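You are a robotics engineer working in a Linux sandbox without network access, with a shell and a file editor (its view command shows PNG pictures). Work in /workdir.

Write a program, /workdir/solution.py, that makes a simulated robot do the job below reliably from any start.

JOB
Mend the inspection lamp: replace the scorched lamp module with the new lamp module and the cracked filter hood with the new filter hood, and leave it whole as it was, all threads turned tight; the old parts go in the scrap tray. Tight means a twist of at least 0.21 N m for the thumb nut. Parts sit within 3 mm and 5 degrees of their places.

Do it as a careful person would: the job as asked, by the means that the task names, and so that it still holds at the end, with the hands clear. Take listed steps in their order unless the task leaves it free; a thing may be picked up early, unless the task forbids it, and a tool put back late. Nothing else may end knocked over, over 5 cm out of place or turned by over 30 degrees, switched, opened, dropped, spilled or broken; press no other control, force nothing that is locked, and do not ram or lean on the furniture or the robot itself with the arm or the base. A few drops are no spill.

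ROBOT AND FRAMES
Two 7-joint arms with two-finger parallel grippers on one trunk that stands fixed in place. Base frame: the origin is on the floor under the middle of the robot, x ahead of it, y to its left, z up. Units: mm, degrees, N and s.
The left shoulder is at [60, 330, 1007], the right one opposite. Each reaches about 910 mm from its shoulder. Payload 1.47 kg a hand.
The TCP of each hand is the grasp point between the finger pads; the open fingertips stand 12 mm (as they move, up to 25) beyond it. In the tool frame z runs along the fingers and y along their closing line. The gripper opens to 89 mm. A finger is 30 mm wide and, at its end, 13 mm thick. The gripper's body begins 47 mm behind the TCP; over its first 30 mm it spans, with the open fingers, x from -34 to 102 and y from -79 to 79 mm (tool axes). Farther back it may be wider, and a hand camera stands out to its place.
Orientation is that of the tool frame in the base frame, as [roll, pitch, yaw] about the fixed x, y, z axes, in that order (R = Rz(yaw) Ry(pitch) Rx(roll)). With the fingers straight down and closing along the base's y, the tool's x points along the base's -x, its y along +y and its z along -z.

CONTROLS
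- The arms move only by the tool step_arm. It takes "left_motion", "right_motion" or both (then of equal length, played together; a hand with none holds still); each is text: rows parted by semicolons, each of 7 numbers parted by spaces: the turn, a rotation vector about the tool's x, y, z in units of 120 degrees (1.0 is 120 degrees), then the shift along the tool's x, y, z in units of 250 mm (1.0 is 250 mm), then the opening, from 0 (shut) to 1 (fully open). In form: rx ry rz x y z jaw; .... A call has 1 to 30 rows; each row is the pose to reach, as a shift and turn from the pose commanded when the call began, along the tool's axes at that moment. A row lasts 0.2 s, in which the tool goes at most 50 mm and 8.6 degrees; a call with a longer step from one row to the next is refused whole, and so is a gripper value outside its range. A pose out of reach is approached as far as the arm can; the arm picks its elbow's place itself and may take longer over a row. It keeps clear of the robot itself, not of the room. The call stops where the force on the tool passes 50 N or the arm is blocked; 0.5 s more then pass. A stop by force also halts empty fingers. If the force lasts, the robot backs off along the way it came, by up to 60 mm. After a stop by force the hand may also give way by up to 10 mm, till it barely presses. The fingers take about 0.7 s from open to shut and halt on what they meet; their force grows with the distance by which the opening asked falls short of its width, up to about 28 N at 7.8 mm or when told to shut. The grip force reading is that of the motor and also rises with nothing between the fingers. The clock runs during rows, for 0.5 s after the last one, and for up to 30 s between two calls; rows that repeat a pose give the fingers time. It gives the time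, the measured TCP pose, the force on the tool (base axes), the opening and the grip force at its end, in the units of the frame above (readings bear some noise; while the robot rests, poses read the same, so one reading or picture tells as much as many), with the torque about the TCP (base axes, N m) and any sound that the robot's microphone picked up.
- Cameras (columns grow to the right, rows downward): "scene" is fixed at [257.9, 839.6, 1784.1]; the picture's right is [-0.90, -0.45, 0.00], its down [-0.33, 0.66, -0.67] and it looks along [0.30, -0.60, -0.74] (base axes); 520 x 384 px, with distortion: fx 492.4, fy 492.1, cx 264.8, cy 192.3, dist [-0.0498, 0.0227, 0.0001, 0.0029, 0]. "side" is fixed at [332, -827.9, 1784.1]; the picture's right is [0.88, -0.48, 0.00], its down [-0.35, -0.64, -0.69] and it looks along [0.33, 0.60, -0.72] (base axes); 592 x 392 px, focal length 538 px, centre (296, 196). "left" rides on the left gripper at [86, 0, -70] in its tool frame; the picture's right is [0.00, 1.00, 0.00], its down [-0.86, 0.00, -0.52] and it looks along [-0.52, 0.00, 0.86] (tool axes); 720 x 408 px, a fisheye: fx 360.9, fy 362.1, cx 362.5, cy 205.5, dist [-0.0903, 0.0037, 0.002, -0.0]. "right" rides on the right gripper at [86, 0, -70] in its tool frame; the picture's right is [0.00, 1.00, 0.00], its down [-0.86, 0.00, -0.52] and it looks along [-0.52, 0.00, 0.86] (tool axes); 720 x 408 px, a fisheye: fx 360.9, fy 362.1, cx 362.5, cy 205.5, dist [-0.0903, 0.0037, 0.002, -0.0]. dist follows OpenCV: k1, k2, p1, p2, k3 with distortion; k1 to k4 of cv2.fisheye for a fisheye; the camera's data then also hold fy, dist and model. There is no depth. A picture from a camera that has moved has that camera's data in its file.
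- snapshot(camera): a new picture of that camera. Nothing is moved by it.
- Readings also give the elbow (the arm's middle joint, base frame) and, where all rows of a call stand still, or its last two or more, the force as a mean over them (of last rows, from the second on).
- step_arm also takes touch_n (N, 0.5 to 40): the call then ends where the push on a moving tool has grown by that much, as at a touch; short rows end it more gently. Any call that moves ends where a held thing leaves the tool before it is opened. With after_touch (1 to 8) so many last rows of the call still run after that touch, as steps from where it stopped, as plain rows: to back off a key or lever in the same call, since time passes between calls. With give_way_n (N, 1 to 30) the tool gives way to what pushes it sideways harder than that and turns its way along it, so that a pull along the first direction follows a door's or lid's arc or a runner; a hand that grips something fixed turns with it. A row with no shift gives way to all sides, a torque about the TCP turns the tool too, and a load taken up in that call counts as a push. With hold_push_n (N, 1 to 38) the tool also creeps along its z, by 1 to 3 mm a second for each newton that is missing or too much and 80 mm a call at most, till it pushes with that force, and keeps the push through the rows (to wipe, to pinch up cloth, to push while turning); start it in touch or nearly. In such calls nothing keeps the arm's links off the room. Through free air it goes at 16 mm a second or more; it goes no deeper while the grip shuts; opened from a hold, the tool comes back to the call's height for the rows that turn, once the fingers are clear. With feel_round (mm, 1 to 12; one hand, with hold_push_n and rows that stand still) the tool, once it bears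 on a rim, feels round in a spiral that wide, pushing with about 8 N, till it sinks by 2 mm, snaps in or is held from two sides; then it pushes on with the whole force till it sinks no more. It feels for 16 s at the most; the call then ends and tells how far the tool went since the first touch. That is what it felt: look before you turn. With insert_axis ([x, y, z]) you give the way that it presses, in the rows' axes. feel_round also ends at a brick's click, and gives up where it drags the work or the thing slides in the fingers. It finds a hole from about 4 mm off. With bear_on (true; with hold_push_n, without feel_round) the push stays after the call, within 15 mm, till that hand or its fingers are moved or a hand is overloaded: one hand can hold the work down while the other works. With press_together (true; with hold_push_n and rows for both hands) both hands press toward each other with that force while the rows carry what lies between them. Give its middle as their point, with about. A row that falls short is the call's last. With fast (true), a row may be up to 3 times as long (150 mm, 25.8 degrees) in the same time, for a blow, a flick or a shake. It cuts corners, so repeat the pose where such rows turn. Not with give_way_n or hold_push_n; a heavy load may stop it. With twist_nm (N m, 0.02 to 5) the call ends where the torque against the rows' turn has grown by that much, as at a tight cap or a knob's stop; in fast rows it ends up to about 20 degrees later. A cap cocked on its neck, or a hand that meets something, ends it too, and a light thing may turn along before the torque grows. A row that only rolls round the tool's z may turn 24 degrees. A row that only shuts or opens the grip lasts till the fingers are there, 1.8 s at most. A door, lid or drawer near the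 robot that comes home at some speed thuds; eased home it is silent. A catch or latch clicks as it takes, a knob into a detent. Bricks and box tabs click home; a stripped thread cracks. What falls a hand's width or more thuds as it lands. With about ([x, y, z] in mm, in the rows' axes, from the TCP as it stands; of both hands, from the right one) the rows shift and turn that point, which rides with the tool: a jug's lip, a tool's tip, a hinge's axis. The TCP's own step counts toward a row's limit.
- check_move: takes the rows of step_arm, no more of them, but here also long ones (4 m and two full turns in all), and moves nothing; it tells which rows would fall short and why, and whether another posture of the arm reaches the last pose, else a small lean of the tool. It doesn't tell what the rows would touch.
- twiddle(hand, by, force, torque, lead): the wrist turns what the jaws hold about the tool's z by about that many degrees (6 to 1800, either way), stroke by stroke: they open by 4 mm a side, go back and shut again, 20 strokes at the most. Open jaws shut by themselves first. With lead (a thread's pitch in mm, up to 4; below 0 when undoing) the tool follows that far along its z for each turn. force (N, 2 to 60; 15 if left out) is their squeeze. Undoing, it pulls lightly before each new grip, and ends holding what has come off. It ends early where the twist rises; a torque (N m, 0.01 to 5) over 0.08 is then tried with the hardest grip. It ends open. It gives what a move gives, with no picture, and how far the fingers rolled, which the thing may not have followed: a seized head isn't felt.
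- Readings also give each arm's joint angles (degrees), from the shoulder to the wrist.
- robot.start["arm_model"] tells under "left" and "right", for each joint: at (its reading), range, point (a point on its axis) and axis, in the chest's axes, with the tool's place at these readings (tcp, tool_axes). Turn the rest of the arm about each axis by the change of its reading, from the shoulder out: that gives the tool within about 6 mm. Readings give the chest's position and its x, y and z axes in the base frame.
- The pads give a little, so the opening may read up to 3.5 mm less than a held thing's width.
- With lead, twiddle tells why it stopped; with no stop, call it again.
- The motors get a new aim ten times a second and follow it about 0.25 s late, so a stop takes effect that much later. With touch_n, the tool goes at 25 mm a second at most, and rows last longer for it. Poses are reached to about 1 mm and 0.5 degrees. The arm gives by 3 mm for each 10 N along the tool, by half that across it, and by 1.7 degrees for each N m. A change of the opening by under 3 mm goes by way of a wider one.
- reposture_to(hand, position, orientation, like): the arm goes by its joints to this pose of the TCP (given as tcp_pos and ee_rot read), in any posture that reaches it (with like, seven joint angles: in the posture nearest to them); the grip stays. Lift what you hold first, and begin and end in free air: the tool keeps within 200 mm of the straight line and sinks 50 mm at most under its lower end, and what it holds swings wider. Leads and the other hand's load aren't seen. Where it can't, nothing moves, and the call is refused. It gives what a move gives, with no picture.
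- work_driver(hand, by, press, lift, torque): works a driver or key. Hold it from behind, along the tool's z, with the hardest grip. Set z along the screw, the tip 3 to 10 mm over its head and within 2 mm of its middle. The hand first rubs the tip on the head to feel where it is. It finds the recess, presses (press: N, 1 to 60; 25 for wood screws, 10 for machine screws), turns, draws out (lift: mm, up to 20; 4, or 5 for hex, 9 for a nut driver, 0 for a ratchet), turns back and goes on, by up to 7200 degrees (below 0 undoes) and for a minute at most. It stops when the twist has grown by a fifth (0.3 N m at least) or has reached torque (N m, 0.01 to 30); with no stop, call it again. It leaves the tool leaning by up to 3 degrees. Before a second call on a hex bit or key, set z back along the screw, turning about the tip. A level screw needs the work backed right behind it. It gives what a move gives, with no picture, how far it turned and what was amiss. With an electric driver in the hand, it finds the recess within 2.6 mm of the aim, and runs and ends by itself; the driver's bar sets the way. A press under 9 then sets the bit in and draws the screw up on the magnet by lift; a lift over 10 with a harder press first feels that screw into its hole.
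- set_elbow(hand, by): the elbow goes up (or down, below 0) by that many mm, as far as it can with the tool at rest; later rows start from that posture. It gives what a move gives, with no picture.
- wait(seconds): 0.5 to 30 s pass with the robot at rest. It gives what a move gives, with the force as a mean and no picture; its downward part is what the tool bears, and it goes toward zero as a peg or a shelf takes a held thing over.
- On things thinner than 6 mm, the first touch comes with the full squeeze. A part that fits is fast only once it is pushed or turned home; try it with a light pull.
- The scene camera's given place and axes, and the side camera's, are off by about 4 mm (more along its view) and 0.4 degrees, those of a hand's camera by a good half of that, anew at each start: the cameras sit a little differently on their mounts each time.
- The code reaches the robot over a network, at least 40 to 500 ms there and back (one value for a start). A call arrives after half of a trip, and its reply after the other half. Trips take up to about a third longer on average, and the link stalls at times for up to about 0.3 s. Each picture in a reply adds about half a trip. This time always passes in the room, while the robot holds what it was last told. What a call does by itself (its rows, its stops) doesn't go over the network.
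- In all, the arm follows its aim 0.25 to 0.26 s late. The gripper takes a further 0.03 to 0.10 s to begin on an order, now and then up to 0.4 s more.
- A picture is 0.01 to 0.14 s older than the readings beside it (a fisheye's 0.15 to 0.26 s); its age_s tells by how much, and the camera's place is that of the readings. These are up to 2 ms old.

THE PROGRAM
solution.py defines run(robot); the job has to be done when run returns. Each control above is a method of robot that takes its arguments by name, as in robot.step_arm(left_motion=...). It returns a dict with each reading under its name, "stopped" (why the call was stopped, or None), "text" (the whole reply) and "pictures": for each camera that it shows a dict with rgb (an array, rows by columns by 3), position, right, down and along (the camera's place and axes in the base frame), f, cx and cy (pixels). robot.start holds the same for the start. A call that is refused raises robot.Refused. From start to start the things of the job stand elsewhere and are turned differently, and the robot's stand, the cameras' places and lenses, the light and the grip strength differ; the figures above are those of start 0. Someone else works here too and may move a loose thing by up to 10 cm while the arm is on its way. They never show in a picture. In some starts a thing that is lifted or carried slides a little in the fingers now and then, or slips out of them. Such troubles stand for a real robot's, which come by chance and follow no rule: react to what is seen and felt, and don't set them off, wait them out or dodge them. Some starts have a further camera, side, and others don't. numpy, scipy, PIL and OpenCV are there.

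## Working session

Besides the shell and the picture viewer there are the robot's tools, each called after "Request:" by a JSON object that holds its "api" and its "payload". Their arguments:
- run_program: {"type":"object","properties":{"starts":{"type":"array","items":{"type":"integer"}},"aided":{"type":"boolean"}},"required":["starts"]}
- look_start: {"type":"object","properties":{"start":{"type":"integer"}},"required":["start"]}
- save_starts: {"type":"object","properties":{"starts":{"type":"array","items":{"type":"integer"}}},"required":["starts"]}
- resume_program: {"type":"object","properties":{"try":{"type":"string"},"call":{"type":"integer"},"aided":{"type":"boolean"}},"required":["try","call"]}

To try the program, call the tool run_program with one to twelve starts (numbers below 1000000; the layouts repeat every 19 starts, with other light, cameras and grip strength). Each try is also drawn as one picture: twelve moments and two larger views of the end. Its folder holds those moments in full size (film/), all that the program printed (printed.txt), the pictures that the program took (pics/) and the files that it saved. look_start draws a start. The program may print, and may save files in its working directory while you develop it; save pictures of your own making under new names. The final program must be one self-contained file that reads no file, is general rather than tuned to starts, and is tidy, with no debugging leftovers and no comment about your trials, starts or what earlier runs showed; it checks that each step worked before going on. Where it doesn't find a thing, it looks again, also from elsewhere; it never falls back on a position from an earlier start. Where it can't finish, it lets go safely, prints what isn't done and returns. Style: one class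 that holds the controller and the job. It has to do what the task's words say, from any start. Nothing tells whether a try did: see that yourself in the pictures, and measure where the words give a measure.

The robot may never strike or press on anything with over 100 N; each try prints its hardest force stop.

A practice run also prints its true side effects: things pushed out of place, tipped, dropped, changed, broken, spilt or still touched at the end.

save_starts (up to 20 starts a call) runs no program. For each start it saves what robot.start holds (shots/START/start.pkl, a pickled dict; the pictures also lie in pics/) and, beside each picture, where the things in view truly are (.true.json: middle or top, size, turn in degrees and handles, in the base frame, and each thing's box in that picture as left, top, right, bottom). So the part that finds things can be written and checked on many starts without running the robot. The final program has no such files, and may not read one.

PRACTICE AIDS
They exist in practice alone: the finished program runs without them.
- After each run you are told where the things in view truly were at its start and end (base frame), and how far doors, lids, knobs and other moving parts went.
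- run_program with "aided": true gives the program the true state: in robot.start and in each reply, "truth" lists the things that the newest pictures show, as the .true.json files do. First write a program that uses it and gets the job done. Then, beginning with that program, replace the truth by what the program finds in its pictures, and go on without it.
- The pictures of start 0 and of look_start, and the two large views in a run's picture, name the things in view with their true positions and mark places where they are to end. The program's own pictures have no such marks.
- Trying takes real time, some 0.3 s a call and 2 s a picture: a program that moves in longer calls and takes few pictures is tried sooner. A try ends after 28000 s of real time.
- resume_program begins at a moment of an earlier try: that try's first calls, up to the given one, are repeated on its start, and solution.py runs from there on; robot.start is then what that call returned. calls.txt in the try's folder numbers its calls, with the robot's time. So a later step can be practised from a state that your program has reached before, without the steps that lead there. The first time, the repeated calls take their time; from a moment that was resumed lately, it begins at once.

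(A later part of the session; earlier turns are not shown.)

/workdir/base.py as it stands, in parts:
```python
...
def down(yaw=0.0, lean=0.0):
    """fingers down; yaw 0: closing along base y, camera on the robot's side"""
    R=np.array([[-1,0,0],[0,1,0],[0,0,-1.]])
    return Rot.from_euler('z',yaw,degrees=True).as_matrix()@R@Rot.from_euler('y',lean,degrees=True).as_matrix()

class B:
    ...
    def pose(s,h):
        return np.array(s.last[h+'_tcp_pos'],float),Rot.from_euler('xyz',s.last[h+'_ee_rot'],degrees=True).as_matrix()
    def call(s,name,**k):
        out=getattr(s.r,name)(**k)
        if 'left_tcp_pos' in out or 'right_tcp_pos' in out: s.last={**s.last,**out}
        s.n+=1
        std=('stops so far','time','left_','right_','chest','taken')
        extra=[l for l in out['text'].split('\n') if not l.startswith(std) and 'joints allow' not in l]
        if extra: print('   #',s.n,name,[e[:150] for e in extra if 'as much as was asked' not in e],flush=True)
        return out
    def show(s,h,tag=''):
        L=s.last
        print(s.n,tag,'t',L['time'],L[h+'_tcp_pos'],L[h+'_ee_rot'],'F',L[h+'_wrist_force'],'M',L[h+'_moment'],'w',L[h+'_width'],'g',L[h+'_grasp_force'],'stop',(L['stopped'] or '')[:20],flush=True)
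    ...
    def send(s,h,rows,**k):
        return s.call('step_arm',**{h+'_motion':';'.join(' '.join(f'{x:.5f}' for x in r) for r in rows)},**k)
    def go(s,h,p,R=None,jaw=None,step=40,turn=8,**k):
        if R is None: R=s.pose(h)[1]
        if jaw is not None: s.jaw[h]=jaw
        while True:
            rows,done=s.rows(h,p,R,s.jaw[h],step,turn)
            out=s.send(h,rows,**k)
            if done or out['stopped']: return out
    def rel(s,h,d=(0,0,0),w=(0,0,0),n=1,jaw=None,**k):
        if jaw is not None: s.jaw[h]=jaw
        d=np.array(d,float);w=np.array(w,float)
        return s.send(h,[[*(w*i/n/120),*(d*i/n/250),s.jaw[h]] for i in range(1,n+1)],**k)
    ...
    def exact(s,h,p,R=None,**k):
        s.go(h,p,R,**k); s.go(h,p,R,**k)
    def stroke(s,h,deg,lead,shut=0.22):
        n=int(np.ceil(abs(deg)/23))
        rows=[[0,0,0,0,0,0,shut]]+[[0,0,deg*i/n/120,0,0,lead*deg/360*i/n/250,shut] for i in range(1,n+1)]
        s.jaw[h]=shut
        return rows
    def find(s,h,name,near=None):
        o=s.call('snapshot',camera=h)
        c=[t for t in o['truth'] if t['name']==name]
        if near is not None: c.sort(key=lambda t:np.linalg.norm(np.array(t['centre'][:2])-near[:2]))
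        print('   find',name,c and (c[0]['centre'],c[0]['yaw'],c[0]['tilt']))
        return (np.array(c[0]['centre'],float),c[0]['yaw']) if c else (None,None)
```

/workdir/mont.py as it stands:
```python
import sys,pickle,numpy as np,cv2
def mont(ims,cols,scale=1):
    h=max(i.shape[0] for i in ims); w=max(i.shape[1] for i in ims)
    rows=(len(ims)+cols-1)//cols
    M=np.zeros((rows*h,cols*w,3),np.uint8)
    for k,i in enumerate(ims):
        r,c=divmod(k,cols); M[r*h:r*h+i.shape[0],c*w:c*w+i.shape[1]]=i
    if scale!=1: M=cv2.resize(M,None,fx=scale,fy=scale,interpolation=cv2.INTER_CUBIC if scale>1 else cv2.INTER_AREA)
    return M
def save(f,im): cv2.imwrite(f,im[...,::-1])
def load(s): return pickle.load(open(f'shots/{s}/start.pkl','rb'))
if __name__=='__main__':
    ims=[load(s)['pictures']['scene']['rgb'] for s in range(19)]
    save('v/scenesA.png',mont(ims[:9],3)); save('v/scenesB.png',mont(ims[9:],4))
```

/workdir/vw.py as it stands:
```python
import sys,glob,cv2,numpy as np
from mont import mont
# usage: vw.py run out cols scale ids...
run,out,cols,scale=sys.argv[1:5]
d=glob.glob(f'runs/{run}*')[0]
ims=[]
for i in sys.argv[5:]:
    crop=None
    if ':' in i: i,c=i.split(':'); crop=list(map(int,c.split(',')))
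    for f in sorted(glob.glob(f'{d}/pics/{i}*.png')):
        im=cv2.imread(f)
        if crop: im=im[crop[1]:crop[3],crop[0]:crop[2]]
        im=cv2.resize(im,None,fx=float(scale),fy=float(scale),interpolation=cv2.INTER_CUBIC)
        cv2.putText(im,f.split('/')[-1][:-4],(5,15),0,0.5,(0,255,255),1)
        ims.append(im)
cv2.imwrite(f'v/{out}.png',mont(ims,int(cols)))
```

View /workdir/v/a.png

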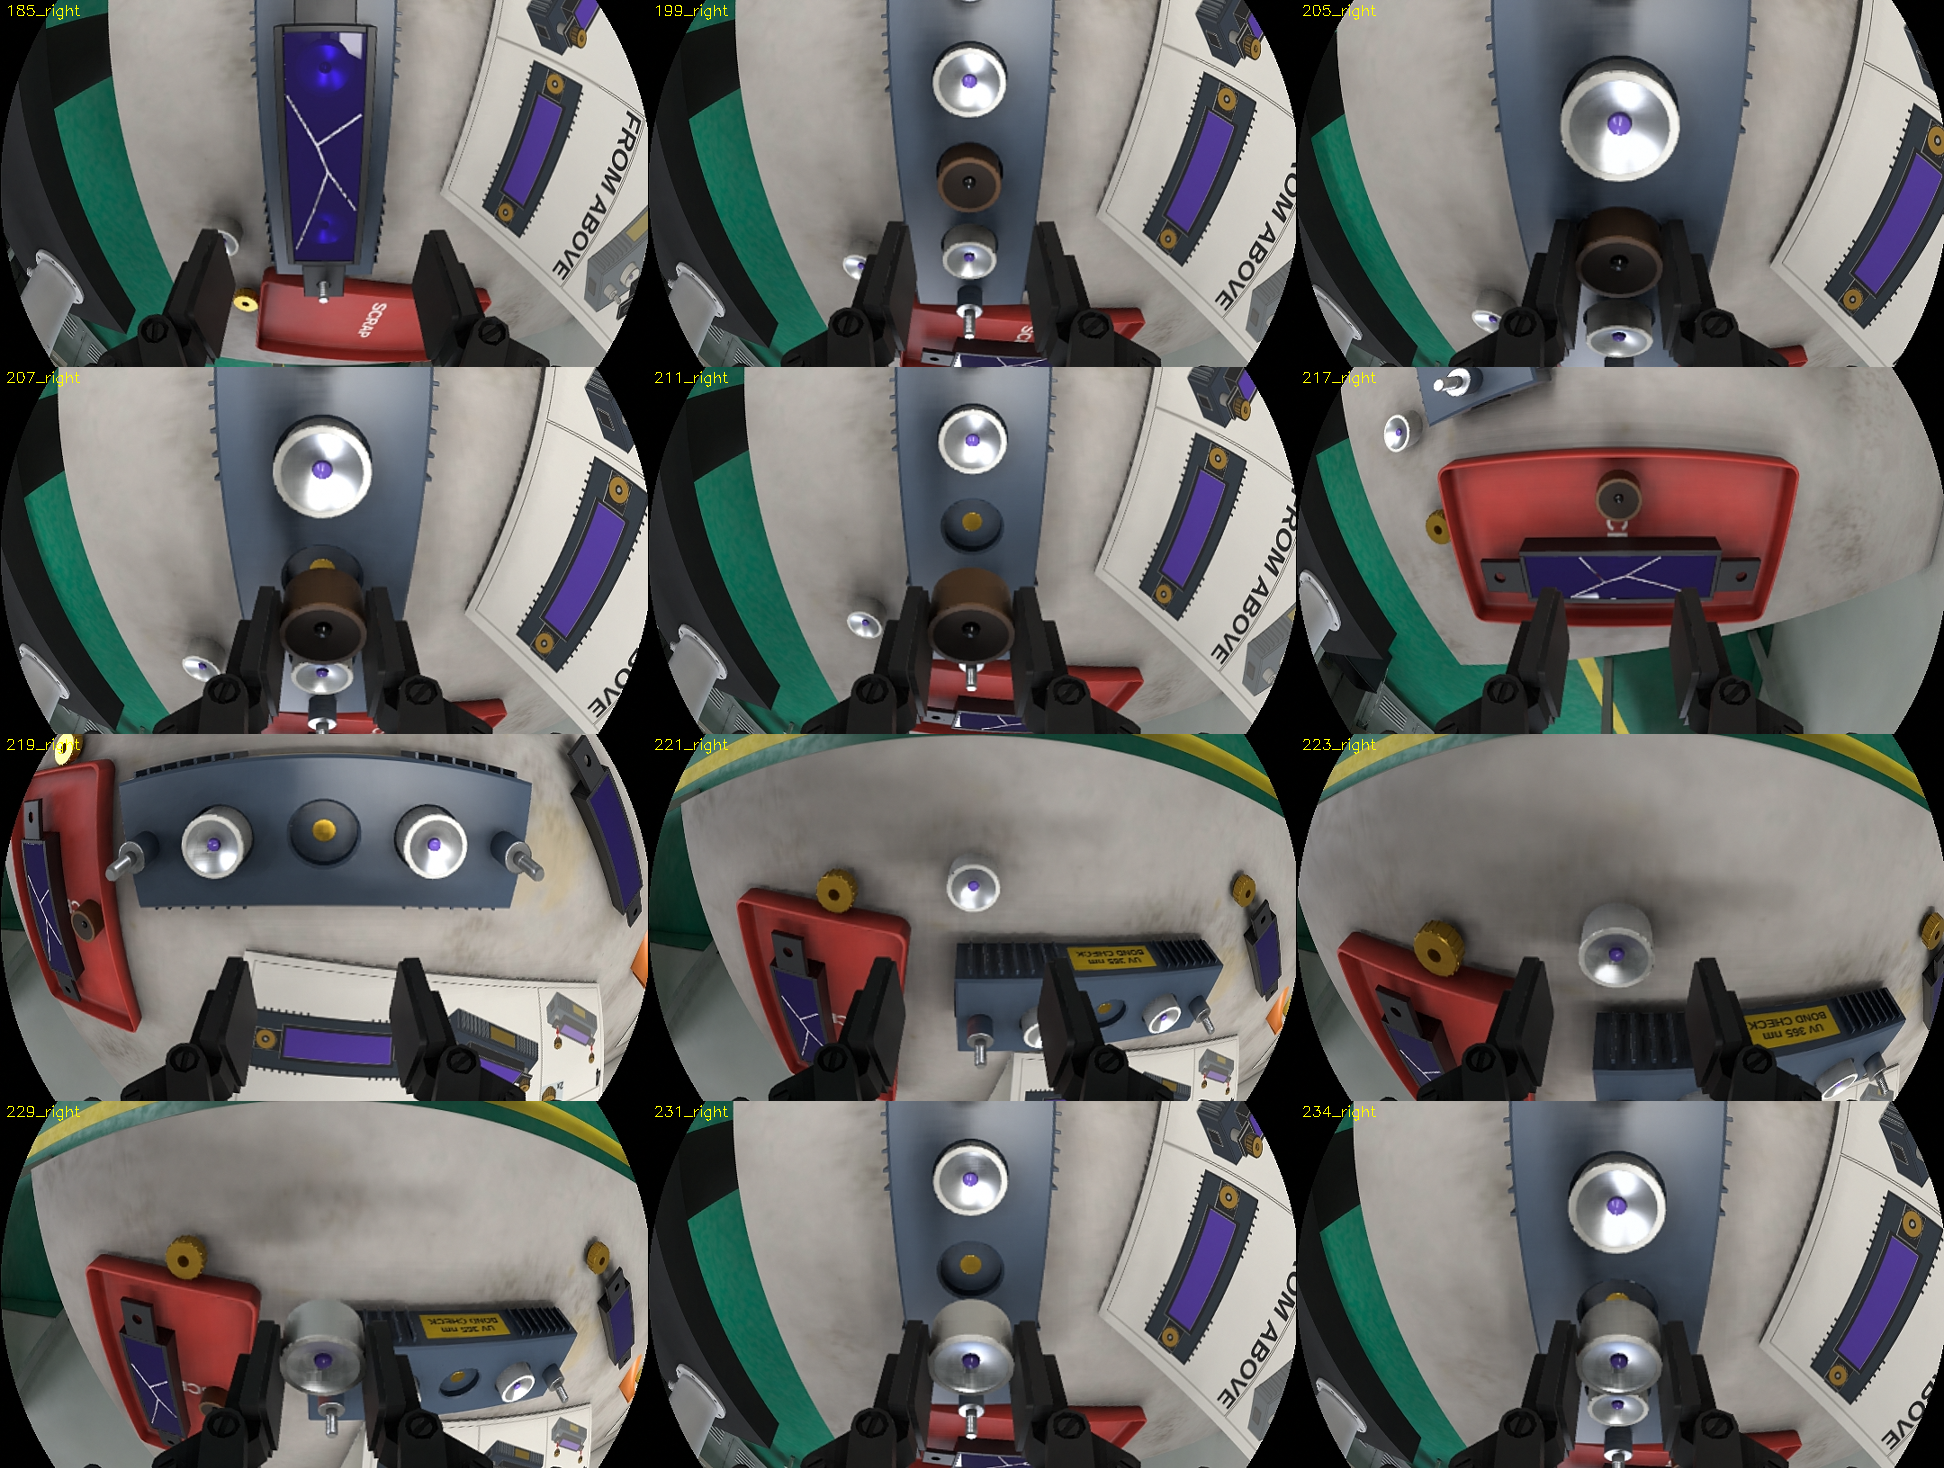

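```bash
cd /workdir; cat > solution.py <<'E'
import sys,os
sys.path.insert(0,'/workdir')
from base import *
def run(robot):
    b=B(robot); h='right'; b.jaw[h]=0.2
    H=np.array([529.3,-85,0.])
    b.show(h); c,_=b.find(h,'lamp module',H)
    if b.last[h+'_width']<25 or abs(c[2]-809)>4: print('diverged'); return
    # deliberately 2.5 mm off
    b.go(h,b.pose(h)[0]+[529.3-c[0],-85-c[1]+2.5,-8]); b.rel(h,(0,0,20),n=20,touch_n=4); b.show(h,'touch'); b.find(h,'lamp module',H)
    o=b.rel(h,n=2,hold_push_n=15,feel_round=4); b.show(h,'feel'); b.find(h,'lamp module',H)
    o=b.rel(h,n=5,hold_push_n=25); b.show(h,'push'); b.find(h,'lamp module',H)
    b.rel(h,(0,0,-6)); b.show(h,'relax'); b.rel(h,jaw=0.5); b.rel(h,(0,0,-70),n=3); b.find(h,'lamp module',H)
    b.go(h,[420,-380,950],down(0))
    h='left'; c=np.array([519,182,0.]); y=-130
    for k in range(3):
        b.go(h,[c[0],c[1],900],down(y%180),jaw=0.85); c,y=b.find(h,'filter hood'); b.go(h,[c[0],c[1],810],down(y%180)); c,y=b.find(h,'filter hood')
        b.exact(h,c+[0,0,17],down(y%180),step=15); b.rel(h,jaw=0.3); b.show(h,'grip'); b.rel(h,(0,0,-110),n=4)
        if b.last[h+'_width']>40: break
    b.go(h,H+[0,0,878],down(90)); c,y=b.find(h,'filter hood')
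    b.exact(h,H+[1.5,2,858],down(90)); c,y=b.find(h,'filter hood'); b.rel(h,(0,0,45),n=22,touch_n=4); b.show(h,'touch');  b.find(h,'filter hood')
    if b.pose(h)[0][2]>825:
        o=b.rel(h,n=2,hold_push_n=10,feel_round=4); b.show(h,'feel'); b.find(h,'filter hood')
    b.rel(h,jaw=0.8); b.rel(h,(0,0,-70),n=3); b.find(h,'filter hood')
    c=np.array([431,62,0.])
    for k in range(3):
        b.go(h,[c[0],c[1],890],down(0),jaw=0.5); c,y=b.find(h,'thumb nut',c)
        b.exact(h,c+[0,0,21],step=25); b.rel(h,jaw=0.2); b.show(h,'grip'); b.rel(h,(0,0,-100),n=4)
        if b.last[h+'_width']>25: break
    N=H+[0,98,0]
    b.go(h,N+[0,0,880],down(100)); b.go(h,N+[0,0,880],down(200)); b.go(h,N+[0,0,880],down(240)); c,y=b.find(h,'thumb nut',N); b.show(h)
    b.go(h,b.pose(h)[0]+[N[0]-c[0],N[1]-c[1]+1.5,-20]); c,y=b.find(h,'thumb nut',N); b.rel(h,(0,0,24),n=24,touch_n=4); b.show(h,'touch'); b.find(h,'thumb nut',N)
E
```

```text
(no output)
```

Request:
{"api": "resume_program", "payload": {"try": "011_start18", "call": 196, "aided": true}}

```text
start 18: the program ran to its end; ended at 374 s after 45 calls; force stops 0; side effects: ul nut0 is still touched; picture: runs/012_start18/film.png
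truly, at the start (base frame, mm): filter hood middle [517.0, 180.0, 751.0], turned -129.0 degrees; lamp module middle [437.0, -188.0, 751.0], turned 71.0 degrees; thumb nut middle [530.0, 13.0, 819.0], turned -90.0 degrees; thumb nut middle [530.0, -183.0, 819.0], turned -90.0 degrees; cracked filter hood middle [530.0, -85.0, 799.0], turned -90.0 degrees; tray top [585.0, -332.0, 744.0], turned -102.0 degrees; scrap tray middle [585.0, -332.0, 752.0], turned -102.0 degrees; lamp housing middle [530.0, -85.0, 782.0], turned -90.0 degrees; lamp leaflet middle [757.0, 46.0, 873.0], turned -99.0 degrees
truly, at the end (base frame, mm): filter hood middle [529.0, -84.0, 799.0], turned -90.0 degrees; lamp module middle [529.0, -85.0, 789.0], turned -20.0 degrees; thumb nut middle [530.0, 13.0, 826.0], turned -179.0 degrees; thumb nut middle [443.0, -282.0, 749.0], turned 180.0 degrees; scorched lamp module middle [596.0, -291.0, 755.0], turned -102.0 degrees; cracked filter hood middle [583.0, -352.0, 755.0], turned -12.0 degrees; tray top [586.0, -332.0, 744.0], turned -102.0 degrees; lamp housing middle [529.0, -85.0, 782.0], turned -90.0 degrees; lamp leaflet middle [757.0, 46.0, 873.0], turned -99.0 degrees; scrap tray middle [586.0, -332.0, 752.0], turned -102.0 degrees; blue last forepart middle [496.0, 395.0, 751.0], turned -180.0 degrees; orange instep block middle [655.0, 395.0, 763.0], turned -180.0 degrees
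0  t 310.3 [529.9, -85.6, 833.7] [179.8, 0.1, 90.1] F [-0.2, -0.5, -0.5] M [-0.01, 0.04, -0.01] w 31.6 g 27.9 stop 
   find lamp module ([530.0, -85.0, 810.0], -20.0, 0)
   # 3 step_arm []
3 touch t 314.1 [529.3, -83.4, 819.4] [179.8, 0.2, 90.1] F [-0.4, -1.4, 0.4] M [-0.01, -0.02, 0.01] w 31.6 g 28.0 stop stopped in row 9 (ri
   find lamp module ([530.0, -83.0, 796.0], -20.0, 0)
   # 5 step_arm ['the right tool went since the first touch: [-0.6, -2.1, -6.7]', 'heard: snap', 'stopped in row 2 (right hand): it sank and bears again, or is held from two sides; the commanded pose is now the measured one']
5 feel t 317.4 [529.0, -85.1, 812.9] [179.6, -0.2, 90.1] F [0.6, 0.1, -0.2] M [0.1, -0.01, 0.05] w 31.6 g 27.8 stop stopped in row 2 (ri
   find lamp module ([529.0, -85.0, 789.0], -20.0, 2)
7 push t 319.3 [529.1, -85.1, 812.0] [179.6, 0.0, 90.2] F [-9.6, -8.1, 25.0] M [-0.11, 0.27, 0.0] w 31.6 g 27.9 stop 
   find lamp module ([529.0, -85.0, 789.0], -20.0, 1)
9 relax t 320.4 [529.1, -85.2, 812.0] [179.6, 0.0, 90.2] F [-4.7, -4.9, 12.1] M [-0.01, 0.2, 0.03] w 31.6 g 28.1 stop 
   find lamp module ([529.0, -85.0, 789.0], -20.0, 0)
   find filter hood ([519.0, 182.0, 751.0], -130.0, 0)
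   find filter hood ([552.0, 268.0, 751.0], -128.0, 0)
20 grip t 336.6 [551.8, 268.6, 768.3] [179.9, 0.2, -127.7] F [0.2, 0.1, -0.3] M [0.01, -0.07, 0.0] w 49.9 g 28.1 stop 
   find filter hood ([530.0, -84.0, 861.0], -90.0, 1)
   find filter hood ([530.0, -83.0, 839.0], -90.0, 0)
   # 27 step_arm []
27 touch t 348.1 [529.3, -84.0, 821.1] [179.6, -0.1, -90.0] F [0.7, -2.0, -1.6] M [0.02, -0.01, -0.03] w 49.9 g 27.5 stop stopped in row 19 (l
   find filter hood ([529.0, -84.0, 804.0], -90.0, 0)
   find filter hood ([529.0, -84.0, 799.0], -90.0, 0)
   find thumb nut ([431.0, 62.0, 749.0], -60.0, 0)
36 grip t 358.5 [430.3, 62.0, 769.6] [-179.9, 0.1, 179.9] F [0.4, -0.2, 0.1] M [-0.01, -0.01, 0.02] w 28.2 g 27.8 stop 
   find thumb nut ([529.0, 12.0, 859.0], -179.0, 1)
41  t 368.6 [529.0, 12.2, 879.8] [179.9, 0.0, 60.1] F [-0.4, 0.7, -0.9] M [0.0, 0.01, 0.0] w 28.2 g 27.6 stop 
   find thumb nut ([529.0, 14.0, 839.0], -179.0, 1)
   # 44 step_arm []
44 touch t 373.5 [530.2, 14.1, 846.7] [-179.9, 0.1, 60.0] F [0.3, 0.0, 0.1] M [-0.04, 0.09, 0.02] w 28.2 g 27.2 stop stopped in row 14 (l
   find thumb nut ([530.0, 13.0, 826.0], -179.0, 0)
```

```bash
cd /workdir; head -24 runs/012*/printed.txt; tail -1 runs/012*/calls.txt; python3 vw.py 012 a 3 0.9 $(ls runs/012*/pics | grep png | sed 's/_.*//' | tail -12)
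```

```text
0  t 310.3 [529.9, -85.6, 833.7] [179.8, 0.1, 90.1] F [-0.2, -0.5, -0.5] M [-0.01, 0.04, -0.01] w 31.6 g 27.9 stop 
   find lamp module ([530.0, -85.0, 810.0], -20.0, 0)
   # 3 step_arm []
3 touch t 314.1 [529.3, -83.4, 819.4] [179.8, 0.2, 90.1] F [-0.4, -1.4, 0.4] M [-0.01, -0.02, 0.01] w 31.6 g 28.0 stop stopped in row 9 (ri
   find lamp module ([530.0, -83.0, 796.0], -20.0, 0)
   # 5 step_arm ['the right tool went since the first touch: [-0.6, -2.1, -6.7]', 'heard: snap', 'stopped in row 2 (right hand): it sank and bears again, or is held from two sides; the commanded pose is now the measured one']
5 feel t 317.4 [529.0, -85.1, 812.9] [179.6, -0.2, 90.1] F [0.6, 0.1, -0.2] M [0.1, -0.01, 0.05] w 31.6 g 27.8 stop stopped in row 2 (ri
   find lamp module ([529.0, -85.0, 789.0], -20.0, 2)
7 push t 319.3 [529.1, -85.1, 812.0] [179.6, 0.0, 90.2] F [-9.6, -8.1, 25.0] M [-0.11, 0.27, 0.0] w 31.6 g 27.9 stop 
   find lamp module ([529.0, -85.0, 789.0], -20.0, 1)
9 relax t 320.4 [529.1, -85.2, 812.0] [179.6, 0.0, 90.2] F [-4.7, -4.9, 12.1] M [-0.01, 0.2, 0.03] w 31.6 g 28.1 stop 
   find lamp module ([529.0, -85.0, 789.0], -20.0, 0)
   find filter hood ([519.0, 182.0, 751.0], -130.0, 0)
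   find filter hood ([552.0, 268.0, 751.0], -128.0, 0)
20 grip t 336.6 [551.8, 268.6, 768.3] [179.9, 0.2, -127.7] F [0.2, 0.1, -0.3] M [0.01, -0.07, 0.0] w 49.9 g 28.1 stop 
   find filter hood ([530.0, -84.0, 861.0], -90.0, 1)
   find filter hood ([530.0, -83.0, 839.0], -90.0, 0)
   # 27 step_arm []
27 touch t 348.1 [529.3, -84.0, 821.1] [179.6, -0.1, -90.0] F [0.7, -2.0, -1.6] M [0.02, -0.01, -0.03] w 49.9 g 27.5 stop stopped in row 19 (l
   find filter hood ([529.0, -84.0, 804.0], -90.0, 0)
   find filter hood ([529.0, -84.0, 799.0], -90.0, 0)
   find thumb nut ([431.0, 62.0, 749.0], -60.0, 0)
36 grip t 358.5 [430.3, 62.0, 769.6] [-179.9, 0.1, 179.9] F [0.4, -0.2, 0.1] M [-0.01, -0.01, 0.02] w 28.2 g 27.8 stop 
   find thumb nut ([529.0, 12.0, 859.0], -179.0, 1)
241 373.7 s snapshot
```

View /workdir/v/a.png

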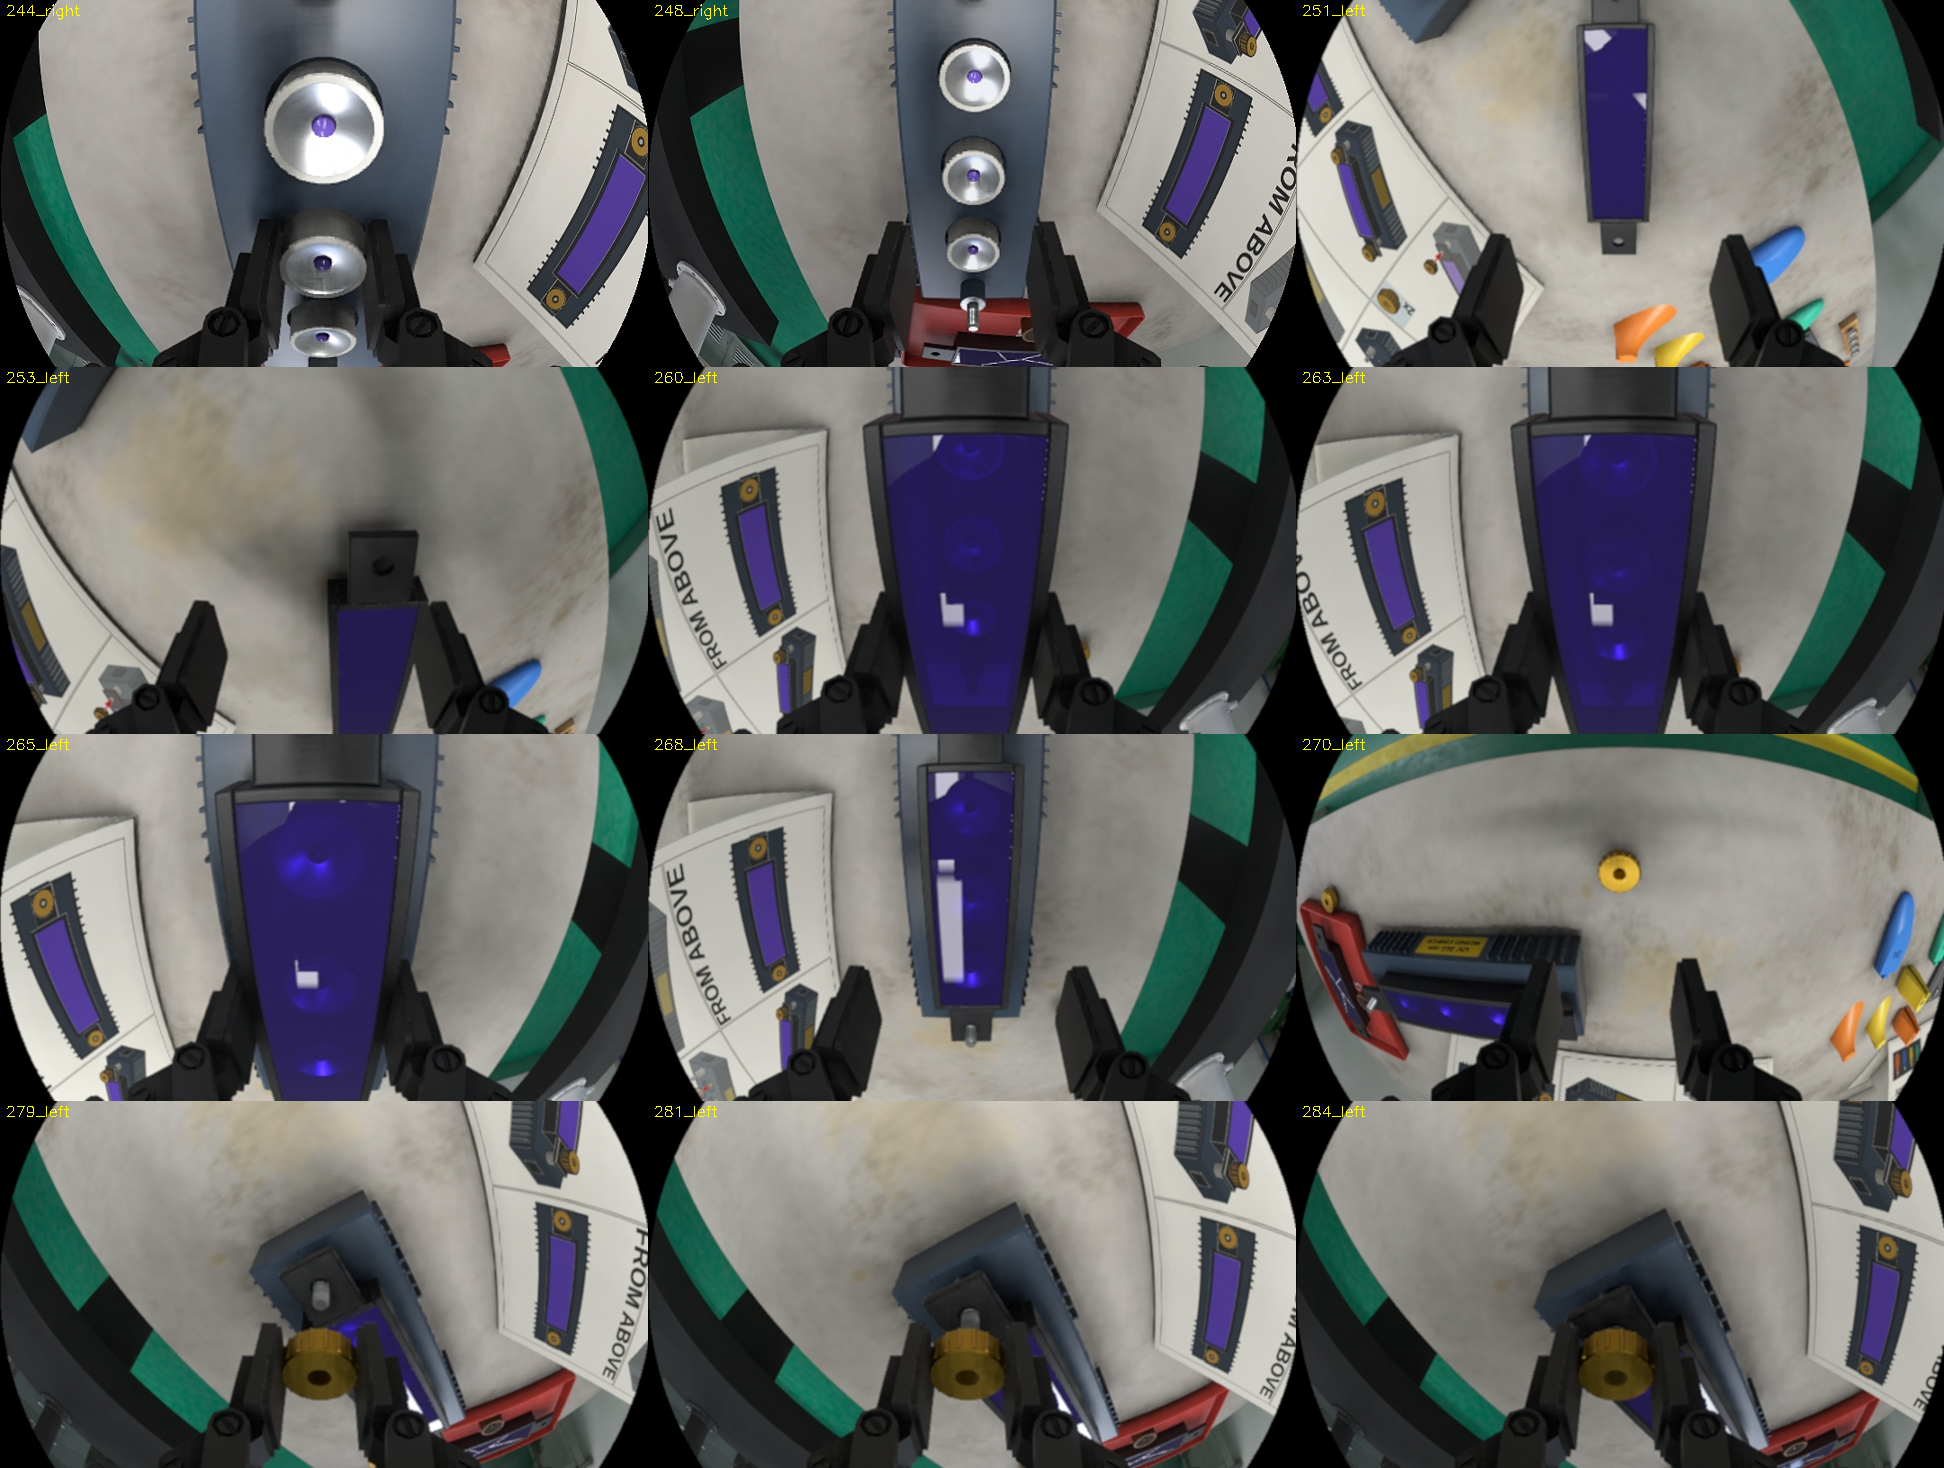

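```bash
cd /workdir; cat >> solution.py <<'E'
    print('=====')
    for k in range(10):
        rows=b.stroke(h,270,1.25)
        o=b.send(h,rows,twist_nm=0.12); b.show(h,f'stroke{k}'); b.find(h,'thumb nut',N)
        if o['stopped']: print(o['stopped']); break
        b.rel(h,jaw=0.45); b.rel(h,(0,0,0),(0,0,-270),n=12)
    b.rel(h,jaw=0.45); b.go(h,b.pose(h)[0],down(200)); b.rel(h,jaw=0.2)
    for k in range(10):
        o=b.rel(h,(0,0,0),(0,0,3 if k<6 else 12),n=3); b.show(h,'tight'); 
        if k%2: b.find(h,'thumb nut',N)
    o=b.call('wait',seconds=2); print(o['text'][:400])
    b.rel(h,jaw=0.45); b.rel(h,jaw=0.2)
    for k in range(6):
        o=b.rel(h,(0,0,0),(0,0,-3),n=3); b.show(h,'undo'); 
    b.find(h,'thumb nut',N)
E
```

```text
(no output)
```

Request:
{"api": "resume_program", "payload": {"try": "011_start18", "call": 196, "aided": true}}

```text
start 18: the program ran to its end; ended at 516 s after 123 calls; force stops 0; side effects: none; picture: runs/013_start18/film.png
truly, at the start (base frame, mm): filter hood middle [517.0, 180.0, 751.0], turned -129.0 degrees; lamp module middle [437.0, -188.0, 751.0], turned 71.0 degrees; thumb nut middle [530.0, 13.0, 819.0], turned -90.0 degrees; thumb nut middle [530.0, -183.0, 819.0], turned -90.0 degrees; cracked filter hood middle [530.0, -85.0, 799.0], turned -90.0 degrees; tray top [585.0, -332.0, 744.0], turned -102.0 degrees; scrap tray middle [585.0, -332.0, 752.0], turned -102.0 degrees; lamp housing middle [530.0, -85.0, 782.0], turned -90.0 degrees; lamp leaflet middle [757.0, 46.0, 873.0], turned -99.0 degrees
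truly, at the end (base frame, mm): filter hood middle [525.0, -84.0, 799.0], turned -89.0 degrees; lamp module middle [526.0, -84.0, 789.0], turned -19.0 degrees; thumb nut middle [580.0, 17.0, 749.0], turned -89.0 degrees; thumb nut middle [443.0, -282.0, 749.0], turned 180.0 degrees; cracked filter hood middle [583.0, -352.0, 755.0], turned -12.0 degrees; tray top [586.0, -332.0, 744.0], turned -102.0 degrees; lamp housing middle [526.0, -84.0, 782.0], turned -89.0 degrees; lamp leaflet middle [757.0, 46.0, 873.0], turned -99.0 degrees; scrap tray middle [586.0, -332.0, 752.0], turned -102.0 degrees; blue last forepart middle [496.0, 395.0, 751.0], turned -180.0 degrees; orange instep block middle [655.0, 395.0, 763.0], turned -180.0 degrees
00 tight t 491.1 [529.7, 15.4, 846.3] [-180.0, 0.0, 13.9] F [-0.7, 0.3, -0.2] M [-0.05, -0.01, -0.04] w 17.1 g 0.0 stop 
   find thumb nut ([580.0, 17.0, 749.0], -89.0, 0)
102 tight t 492.6 [529.7, 15.4, 846.1] [180.0, -0.1, 11.1] F [0.3, 0.0, -0.7] M [0.02, -0.01, 0.03] w 17.1 g 0.0 stop 
103 tight t 493.9 [529.9, 14.7, 846.4] [-179.9, 0.0, 8.0] F [0.2, -0.2, 0.2] M [-0.03, -0.02, 0.01] w 17.1 g 0.0 stop 
   find thumb nut ([580.0, 17.0, 749.0], -89.0, 0)
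105 tight t 495.4 [529.6, 15.1, 846.3] [-180.0, 0.0, 5.0] F [0.0, 0.6, -0.6] M [0.04, 0.01, -0.01] w 17.1 g 0.1 stop 
106 tight t 496.7 [529.6, 15.0, 846.3] [-180.0, 0.0, 1.9] F [-0.8, 0.1, -0.6] M [-0.02, -0.01, 0.01] w 17.1 g 0.1 stop 
   find thumb nut ([580.0, 17.0, 749.0], -89.0, 0)
108 tight t 498.2 [529.7, 15.2, 846.2] [-179.9, -0.1, -10.1] F [-0.1, -0.3, 0.8] M [-0.01, 0.01, 0.0] w 17.1 g 0.1 stop 
109 tight t 499.5 [529.8, 15.2, 846.3] [-179.8, -0.1, -22.1] F [0.0, 0.1, 0.4] M [0.0, 0.02, 0.0] w 17.1 g 0.1 stop 
   find thumb nut ([580.0, 17.0, 749.0], -89.0, 0)
111 tight t 501.0 [529.4, 15.3, 846.2] [-179.8, -0.1, -33.9] F [0.0, -0.5, 0.0] M [0.0, 0.01, 0.03] w 17.1 g 0.0 stop 
112 tight t 502.3 [529.1, 15.0, 846.0] [-179.8, -0.1, -46.1] F [-0.1, -0.3, -0.6] M [-0.04, 0.02, 0.0] w 17.1 g 0.0 stop 
   find thumb nut ([580.0, 17.0, 749.0], -89.0, 0)
time: 505.2
left_tcp_pos: [529.2, 15.1, 846.1]
left_ee_rot: [-179.8, 0.0, -46.0]
left_wrist_force: [-0.6, -0.2, 0.0]
left_mean force: [-0.36, -0.1, 0.16]
left_moment: [-0.01, -0.04, 0.0]
left_width: 17.4
left_grasp_force: 0.1
left_joint angles: [41.8, 25.9, -9.0, 103.4, 4.8, 51.0, -15.2]
left_elbow: [192.1, 221.5, 1247.6]
right_tcp_pos: [420.7, -380.2, 950.5]
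right_ee_rot: [-179.9, -0.2, 180.0]
ri
117 undo t 509.0 [529.3, 15.2, 846.2] [-179.8, -0.1, -42.9] F [0.9, 0.0, 0.0] M [0.01, 0.0, 0.0] w 17.5 g 0.0 stop 
118 undo t 510.3 [529.3, 15.4, 846.3] [-179.8, 0.0, -40.1] F [-0.2, -0.1, -0.3] M [0.0, 0.01, -0.01] w 17.5 g 0.5 stop 
119 undo t 511.6 [529.4, 15.5, 846.4] [-179.8, 0.0, -37.1] F [-0.4, -0.2, -0.4] M [0.01, -0.03, -0.01] w 17.5 g 0.0 stop 
120 undo t 512.8 [529.3, 15.2, 846.3] [-179.8, 0.0, -33.9] F [-0.3, 0.4, 0.1] M [0.0, 0.01, 0.0] w 17.5 g 0.1 stop 
121 undo t 514.1 [529.4, 15.1, 846.4] [-179.8, 0.0, -31.1] F [-1.2, -0.4, -0.5] M [-0.02, -0.04, 0.02] w 17.5 g 0.1 stop 
122 undo t 515.4 [529.6, 15.4, 846.5] [-179.8, 0.0, -28.1] F [-0.8, 0.4, -0.4] M [-0.02, -0.05, 0.02] w 17.5 g 0.0 stop 
   find thumb nut ([580.0, 17.0, 749.0], -89.0, 0)
```

```bash
cd /workdir; sed -n '/=====/,$p' runs/013*/printed.txt | cut -c1-150 | head -36
```

```text
=====
56 stroke0 t 408.0 [529.9, 15.6, 855.1] [-179.9, -0.1, 150.4] F [-0.7, 0.8, 2.8] M [-0.01, 0.02, -0.01] w 28.0 g 27.0 stop 
   find thumb nut ([531.0, 15.0, 834.0], -89.0, 0)
60 stroke1 t 416.1 [529.2, 14.9, 853.3] [-180.0, 0.4, 150.2] F [0.2, -1.0, 0.1] M [0.02, -0.01, 0.02] w 19.1 g 0.0 stop 
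   find thumb nut ([580.0, 17.0, 749.0], -89.0, 0)
64 stroke2 t 424.0 [529.4, 14.9, 852.6] [179.9, 0.2, 150.0] F [-0.5, 0.3, -0.1] M [-0.05, 0.01, 0.01] w 19.3 g 0.1 stop 
   find thumb nut ([580.0, 17.0, 749.0], -89.0, 0)
68 stroke3 t 431.8 [529.9, 15.5, 851.9] [179.8, 0.3, 150.1] F [-0.2, -0.6, 0.8] M [-0.02, -0.01, 0.04] w 19.2 g 0.0 stop 
   find thumb nut ([580.0, 17.0, 749.0], -89.0, 0)
72 stroke4 t 439.8 [528.9, 15.0, 851.1] [179.8, 0.3, 150.1] F [0.0, 0.4, -0.5] M [-0.01, 0.02, 0.02] w 19.0 g 0.2 stop 
   find thumb nut ([580.0, 17.0, 749.0], -89.0, 0)
76 stroke5 t 447.8 [529.7, 14.6, 850.5] [-180.0, 0.3, 149.9] F [-1.2, 0.1, 0.0] M [0.02, 0.01, 0.01] w 19.2 g 0.1 stop 
   find thumb nut ([580.0, 17.0, 749.0], -89.0, 0)
80 stroke6 t 456.0 [529.4, 15.3, 849.1] [180.0, 0.2, 150.3] F [-0.7, 0.4, 0.1] M [-0.02, 0.0, 0.06] w 19.2 g 0.0 stop 
   find thumb nut ([580.0, 17.0, 749.0], -89.0, 0)
84 stroke7 t 464.0 [529.9, 15.1, 848.6] [179.9, 0.2, 150.2] F [0.5, 0.1, -0.3] M [0.02, -0.01, 0.03] w 19.3 g 0.0 stop 
   find thumb nut ([580.0, 17.0, 749.0], -89.0, 0)
88 stroke8 t 471.9 [530.0, 14.8, 847.5] [180.0, 0.2, 149.9] F [0.3, 0.1, 0.5] M [0.0, 0.01, 0.02] w 19.4 g 0.1 stop 
   find thumb nut ([580.0, 17.0, 749.0], -89.0, 0)
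92 stroke9 t 479.7 [529.4, 14.9, 846.4] [-180.0, 0.2, 150.2] F [0.0, -0.3, 0.2] M [-0.02, 0.0, 0.03] w 19.3 g 0.0 stop 
   find thumb nut ([580.0, 17.0, 749.0], -89.0, 0)
99 tight t 489.8 [529.9, 15.6, 846.4] [-180.0, 0.0, 16.9] F [0.1, -0.6, -0.2] M [0.0, 0.02, 0.03] w 17.1 g 0.1 stop 
100 tight t 491.1 [529.7, 15.4, 846.3] [-180.0, 0.0, 13.9] F [-0.7, 0.3, -0.2] M [-0.05, -0.01, -0.04] w 17.1 g 0.0 stop 
   find thumb nut ([580.0, 17.0, 749.0], -89.0, 0)
102 tight t 492.6 [529.7, 15.4, 846.1] [180.0, -0.1, 11.1] F [0.3, 0.0, -0.7] M [0.02, -0.01, 0.03] w 17.1 g 0.0 stop 
103 tight t 493.9 [529.9, 14.7, 846.4] [-179.9, 0.0, 8.0] F [0.2, -0.2, 0.2] M [-0.03, -0.02, 0.01] w 17.1 g 0.0 stop 
   find thumb nut ([580.0, 17.0, 749.0], -89.0, 0)
105 tight t 495.4 [529.6, 15.1, 846.3] [-180.0, 0.0, 5.0] F [0.0, 0.6, -0.6] M [0.04, 0.01, -0.01] w 17.1 g 0.1 stop 
106 tight t 496.7 [529.6, 15.0, 846.3] [-180.0, 0.0, 1.9] F [-0.8, 0.1, -0.6] M [-0.02, -0.01, 0.01] w 17.1 g 0.1 stop 
   find thumb nut ([580.0, 17.0, 749.0], -89.0, 0)
108 tight t 498.2 [529.7, 15.2, 846.2] [-179.9, -0.1, -10.1] F [-0.1, -0.3, 0.8] M [-0.01, 0.01, 0.0] w 17.1 g 0.1 stop 
109 tight t 499.5 [529.8, 15.2, 846.3] [-179.8, -0.1, -22.1] F [0.0, 0.1, 0.4] M [0.0, 0.02, 0.0] w 17.1 g 0.1 stop 
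   find thumb nut ([580.0, 17.0, 749.0], -89.0, 0)
111 tight t 501.0 [529.4, 15.3, 846.2] [-179.8, -0.1, -33.9] F [0.0, -0.5, 0.0] M [0.0, 0.01, 0.03] w 17.1 g 0.0 stop 
112 tight t 502.3 [529.1, 15.0, 846.0] [-179.8, -0.1, -46.1] F [-0.1, -0.3, -0.6] M [-0.04, 0.02, 0.0] w 17.1 g 0.0 stop 
   find thumb nut ([580.0, 17.0, 749.0], -89.0, 0)
```

```bash
cd /workdir; sed -n '1,/=====/p' runs/013*/printed.txt | cut -c1-170 | tail -n +9
```

```text
7 push t 319.8 [529.3, -85.3, 812.0] [179.7, -0.1, 90.2] F [-9.3, -8.1, 24.4] M [-0.12, 0.3, 0.01] w 31.6 g 28.1 stop 
   find lamp module ([529.0, -85.0, 789.0], -20.0, 1)
9 relax t 320.9 [529.3, -85.3, 812.1] [179.7, -0.1, 90.2] F [-3.7, -4.0, 12.7] M [-0.03, 0.18, 0.02] w 31.6 g 27.7 stop 
   find lamp module ([529.0, -85.0, 789.0], -20.0, 0)
   find filter hood ([519.0, 182.0, 751.0], -130.0, 0)
   find filter hood ([535.0, 225.0, 751.0], -129.0, 0)
20 grip t 340.6 [535.1, 224.3, 766.5] [-179.4, -0.1, -129.0] F [0.6, 0.0, 4.2] M [0.01, -0.03, -0.01] w 29.7 g 2.9 stop 
   # 21 step_arm ['stopped in row 3 (left hand): the held thing left the tool; the commanded pose is now the measured one']
   find filter hood ([557.0, 279.0, 751.0], -131.0, 0)
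   find filter hood ([557.0, 279.0, 751.0], -131.0, 0)
28 grip t 349.2 [556.7, 278.8, 768.5] [180.0, 0.3, -130.7] F [-0.8, 0.7, 3.7] M [-0.24, 0.4, -0.09] w 50.3 g 28.1 stop 
   find filter hood ([529.0, -85.0, 861.0], -90.0, 0)
   find filter hood ([530.0, -83.0, 840.0], -90.0, 1)
   # 35 step_arm []
35 touch t 362.5 [529.7, -83.5, 830.4] [-179.8, 0.1, -90.0] F [0.3, -1.3, -2.0] M [0.04, 0.03, 0.0] w 50.3 g 28.3 stop stopped in row 15 (l
   find filter hood ([530.0, -84.0, 813.0], -90.0, 0)
   # 37 step_arm ['the left tool went since the first touch: [-4.0, 0.1, -1.2]']
37 feel t 381.0 [525.5, -83.4, 815.3] [-179.7, -1.1, -90.6] F [0.8, 1.4, 9.3] M [-0.14, -0.09, 1.44] w 50.4 g 28.4 stop 
   find filter hood ([526.0, -84.0, 799.0], -89.0, 0)
   find filter hood ([525.0, -84.0, 799.0], -89.0, 0)
   find thumb nut ([431.0, 62.0, 749.0], -60.0, 0)
46 grip t 390.8 [430.4, 62.5, 770.2] [-179.9, 0.1, -179.8] F [0.1, -0.3, 0.1] M [-0.02, -0.02, 0.0] w 28.0 g 27.2 stop 
   find thumb nut ([529.0, 13.0, 859.0], -180.0, 0)
51  t 400.7 [529.5, 14.2, 880.2] [179.9, 0.1, 60.3] F [-0.4, 0.6, -1.5] M [0.01, 0.0, 0.0] w 28.0 g 27.2 stop 
   find thumb nut ([529.0, 15.0, 840.0], -180.0, 0)
   # 54 step_arm []
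54 touch t 404.5 [529.4, 15.1, 855.2] [179.9, 0.1, 60.2] F [-0.4, 0.0, 0.6] M [-0.02, 0.01, -0.01] w 28.0 g 27.4 stop stopped in row 9 (le
   find thumb nut ([529.0, 14.0, 834.0], -180.0, 0)
=====
```

```bash
cd /workdir; cat > solution.py <<'E'
import sys,os
sys.path.insert(0,'/workdir')
from base import *
def run(robot):
    b=B(robot); h='right'; b.jaw[h]=0.45
    N=np.array([530,-183,0.])
    def sh(tag):
        L=b.last; print(tag,L['time'],L[h+'_ee_rot'][2],L[h+'_tcp_pos'][2],'Fz',L[h+'_wrist_force'][2],'Mz',L[h+'_moment'][2],'g',L[h+'_grasp_force'],(L['stopped'] or '')[:90])
    b.rel(h,jaw=0.45); b.exact(h,N+[0,0,840],down(0))
    for k in range(4):
        rows=b.stroke(h,270,1.25)
        o=b.send(h,rows,twist_nm=0.12); sh(f'stroke{k}'); b.find(h,'thumb nut',N)
        if o['stopped']: break
        b.rel(h,jaw=0.45); b.rel(h,(0,0,0),(0,0,-270),n=12)
    b.rel(h,jaw=0.45); b.go(h,b.pose(h)[0],down(-90)); b.rel(h,jaw=0.2)
    for k in range(12):
        o=b.rel(h,(0,0,0),(0,0,3 if k<8 else 15),n=3); sh('tight'); 
        if k%4==3: b.find(h,'thumb nut',N)
    b.rel(h,jaw=0.45); b.rel(h,jaw=0.2)
    for k in range(6):
        o=b.rel(h,(0,0,0),(0,0,-3),n=3); sh('undo'); 
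    b.find(h,'thumb nut',N);b.find(h,'lamp housing',N)
E
```

```text
(no output)
```

Request:
{"api": "resume_program", "payload": {"try": "006_start18", "call": 21, "aided": true}}

```text
start 18: the program ran to its end; ended at 91 s after 41 calls; force stops 0; side effects: ul nut1 is still touched; picture: runs/014_start18/film.png
truly, at the start (base frame, mm): filter hood middle [517.0, 180.0, 751.0], turned -129.0 degrees; lamp module middle [437.0, -188.0, 751.0], turned 71.0 degrees; thumb nut middle [530.0, 13.0, 819.0], turned -90.0 degrees; thumb nut middle [530.0, -183.0, 819.0], turned -90.0 degrees; cracked filter hood middle [530.0, -85.0, 799.0], turned -90.0 degrees; tray top [585.0, -332.0, 744.0], turned -102.0 degrees; scrap tray middle [585.0, -332.0, 752.0], turned -102.0 degrees; lamp housing middle [530.0, -85.0, 782.0], turned -90.0 degrees; lamp leaflet middle [757.0, 46.0, 873.0], turned -99.0 degrees
truly, at the end (base frame, mm): filter hood middle [517.0, 180.0, 751.0], turned -129.0 degrees; lamp module middle [437.0, -188.0, 751.0], turned 71.0 degrees; thumb nut middle [530.0, 13.0, 819.0], turned -90.0 degrees; thumb nut middle [529.0, -183.0, 819.0], turned -100.0 degrees; cracked filter hood middle [530.0, -85.0, 799.0], turned -90.0 degrees; tray top [585.0, -332.0, 744.0], turned -102.0 degrees; lamp housing middle [530.0, -85.0, 782.0], turned -90.0 degrees; scrap tray middle [585.0, -332.0, 752.0], turned -102.0 degrees; blue last forepart middle [496.0, 395.0, 751.0], turned -180.0 degrees; lamp leaflet middle [757.0, 46.0, 873.0], turned -99.0 degrees; yellow last heel middle [579.0, 485.0, 774.0], turned -180.0 degrees; green last forepart middle [502.0, 570.0, 751.0], turned -180.0 degrees; orange instep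 block middle [655.0, 395.0, 763.0], turned -180.0 degrees; yellow instep block middle [659.0, 480.0, 763.0], turned -180.0 degrees; orange last heel middle [686.0, 570.0, 774.0], turned -180.0 degrees
stroke0 42.0 -90.0 839.1 Fz 0.3 Mz 0.03 g 27.2 
   find thumb nut ([530.0, -183.0, 820.0], -179.0, 0)
stroke1 50.3 -89.9 838.5 Fz 0.7 Mz 0.13 g 27.2 
   find thumb nut ([530.0, -183.0, 819.0], -89.0, 0)
   # 12 step_arm ['stopped in row 3 (right hand): the torque grew by the amount asked; the commanded pose is now the measured one']
stroke2 56.7 172.6 838.7 Fz 0.6 Mz -0.18 g 27.3 stopped in row 3 (right hand): the torque grew by the amount asked; the commanded pose is 
   find thumb nut ([530.0, -183.0, 819.0], -99.0, 0)
tight 63.3 87.2 838.6 Fz 0.9 Mz 0.09 g 25.9 
tight 64.6 84.3 838.1 Fz 0.2 Mz 0.17 g 25.5 
tight 65.9 81.3 838.1 Fz -0.2 Mz 0.21 g 25.4 
tight 67.1 78.4 838.1 Fz -0.5 Mz 0.31 g 25.8 
   find thumb nut ([530.0, -183.0, 819.0], -101.0, 0)
tight 68.7 75.3 838.1 Fz 0.0 Mz 0.32 g 25.8 
tight 69.9 72.6 838.1 Fz -0.1 Mz 0.39 g 25.4 
tight 71.2 69.3 838.0 Fz -0.2 Mz 0.36 g 25.5 
tight 72.5 66.6 837.9 Fz 0.3 Mz 0.24 g 26.6 
   find thumb nut ([530.0, -183.0, 819.0], -106.0, 0)
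tight 74.0 51.3 837.8 Fz 0.0 Mz 0.1 g 25.7 
tight 75.3 36.5 838.2 Fz -0.3 Mz 0.35 g 26.0 
tight 76.5 21.0 838.1 Fz 1.0 Mz 0.18 g 26.2 
tight 78.6 6.2 838.1 Fz 0.0 Mz 0.2 g 25.8 
   find thumb nut ([530.0, -183.0, 819.0], -108.0, 0)
undo 83.4 8.5 838.2 Fz -0.4 Mz -0.11 g 28.1 
undo 85.5 11.4 838.3 Fz -0.6 Mz -0.12 g 27.9 
undo 86.7 14.0 838.3 Fz -0.4 Mz -0.32 g 28.3 
undo 88.0 17.2 838.3 Fz 0.3 Mz -0.25 g 27.3 
undo 89.3 20.3 838.3 Fz -0.1 Mz -0.29 g 27.9 
undo 90.5 23.4 838.3 Fz -1.3 Mz -0.3 g 27.9 
   find thumb nut ([529.0, -183.0, 819.0], -100.0, 0)
   find lamp housing ([530.0, -85.0, 782.0], -90.0, 0)
```

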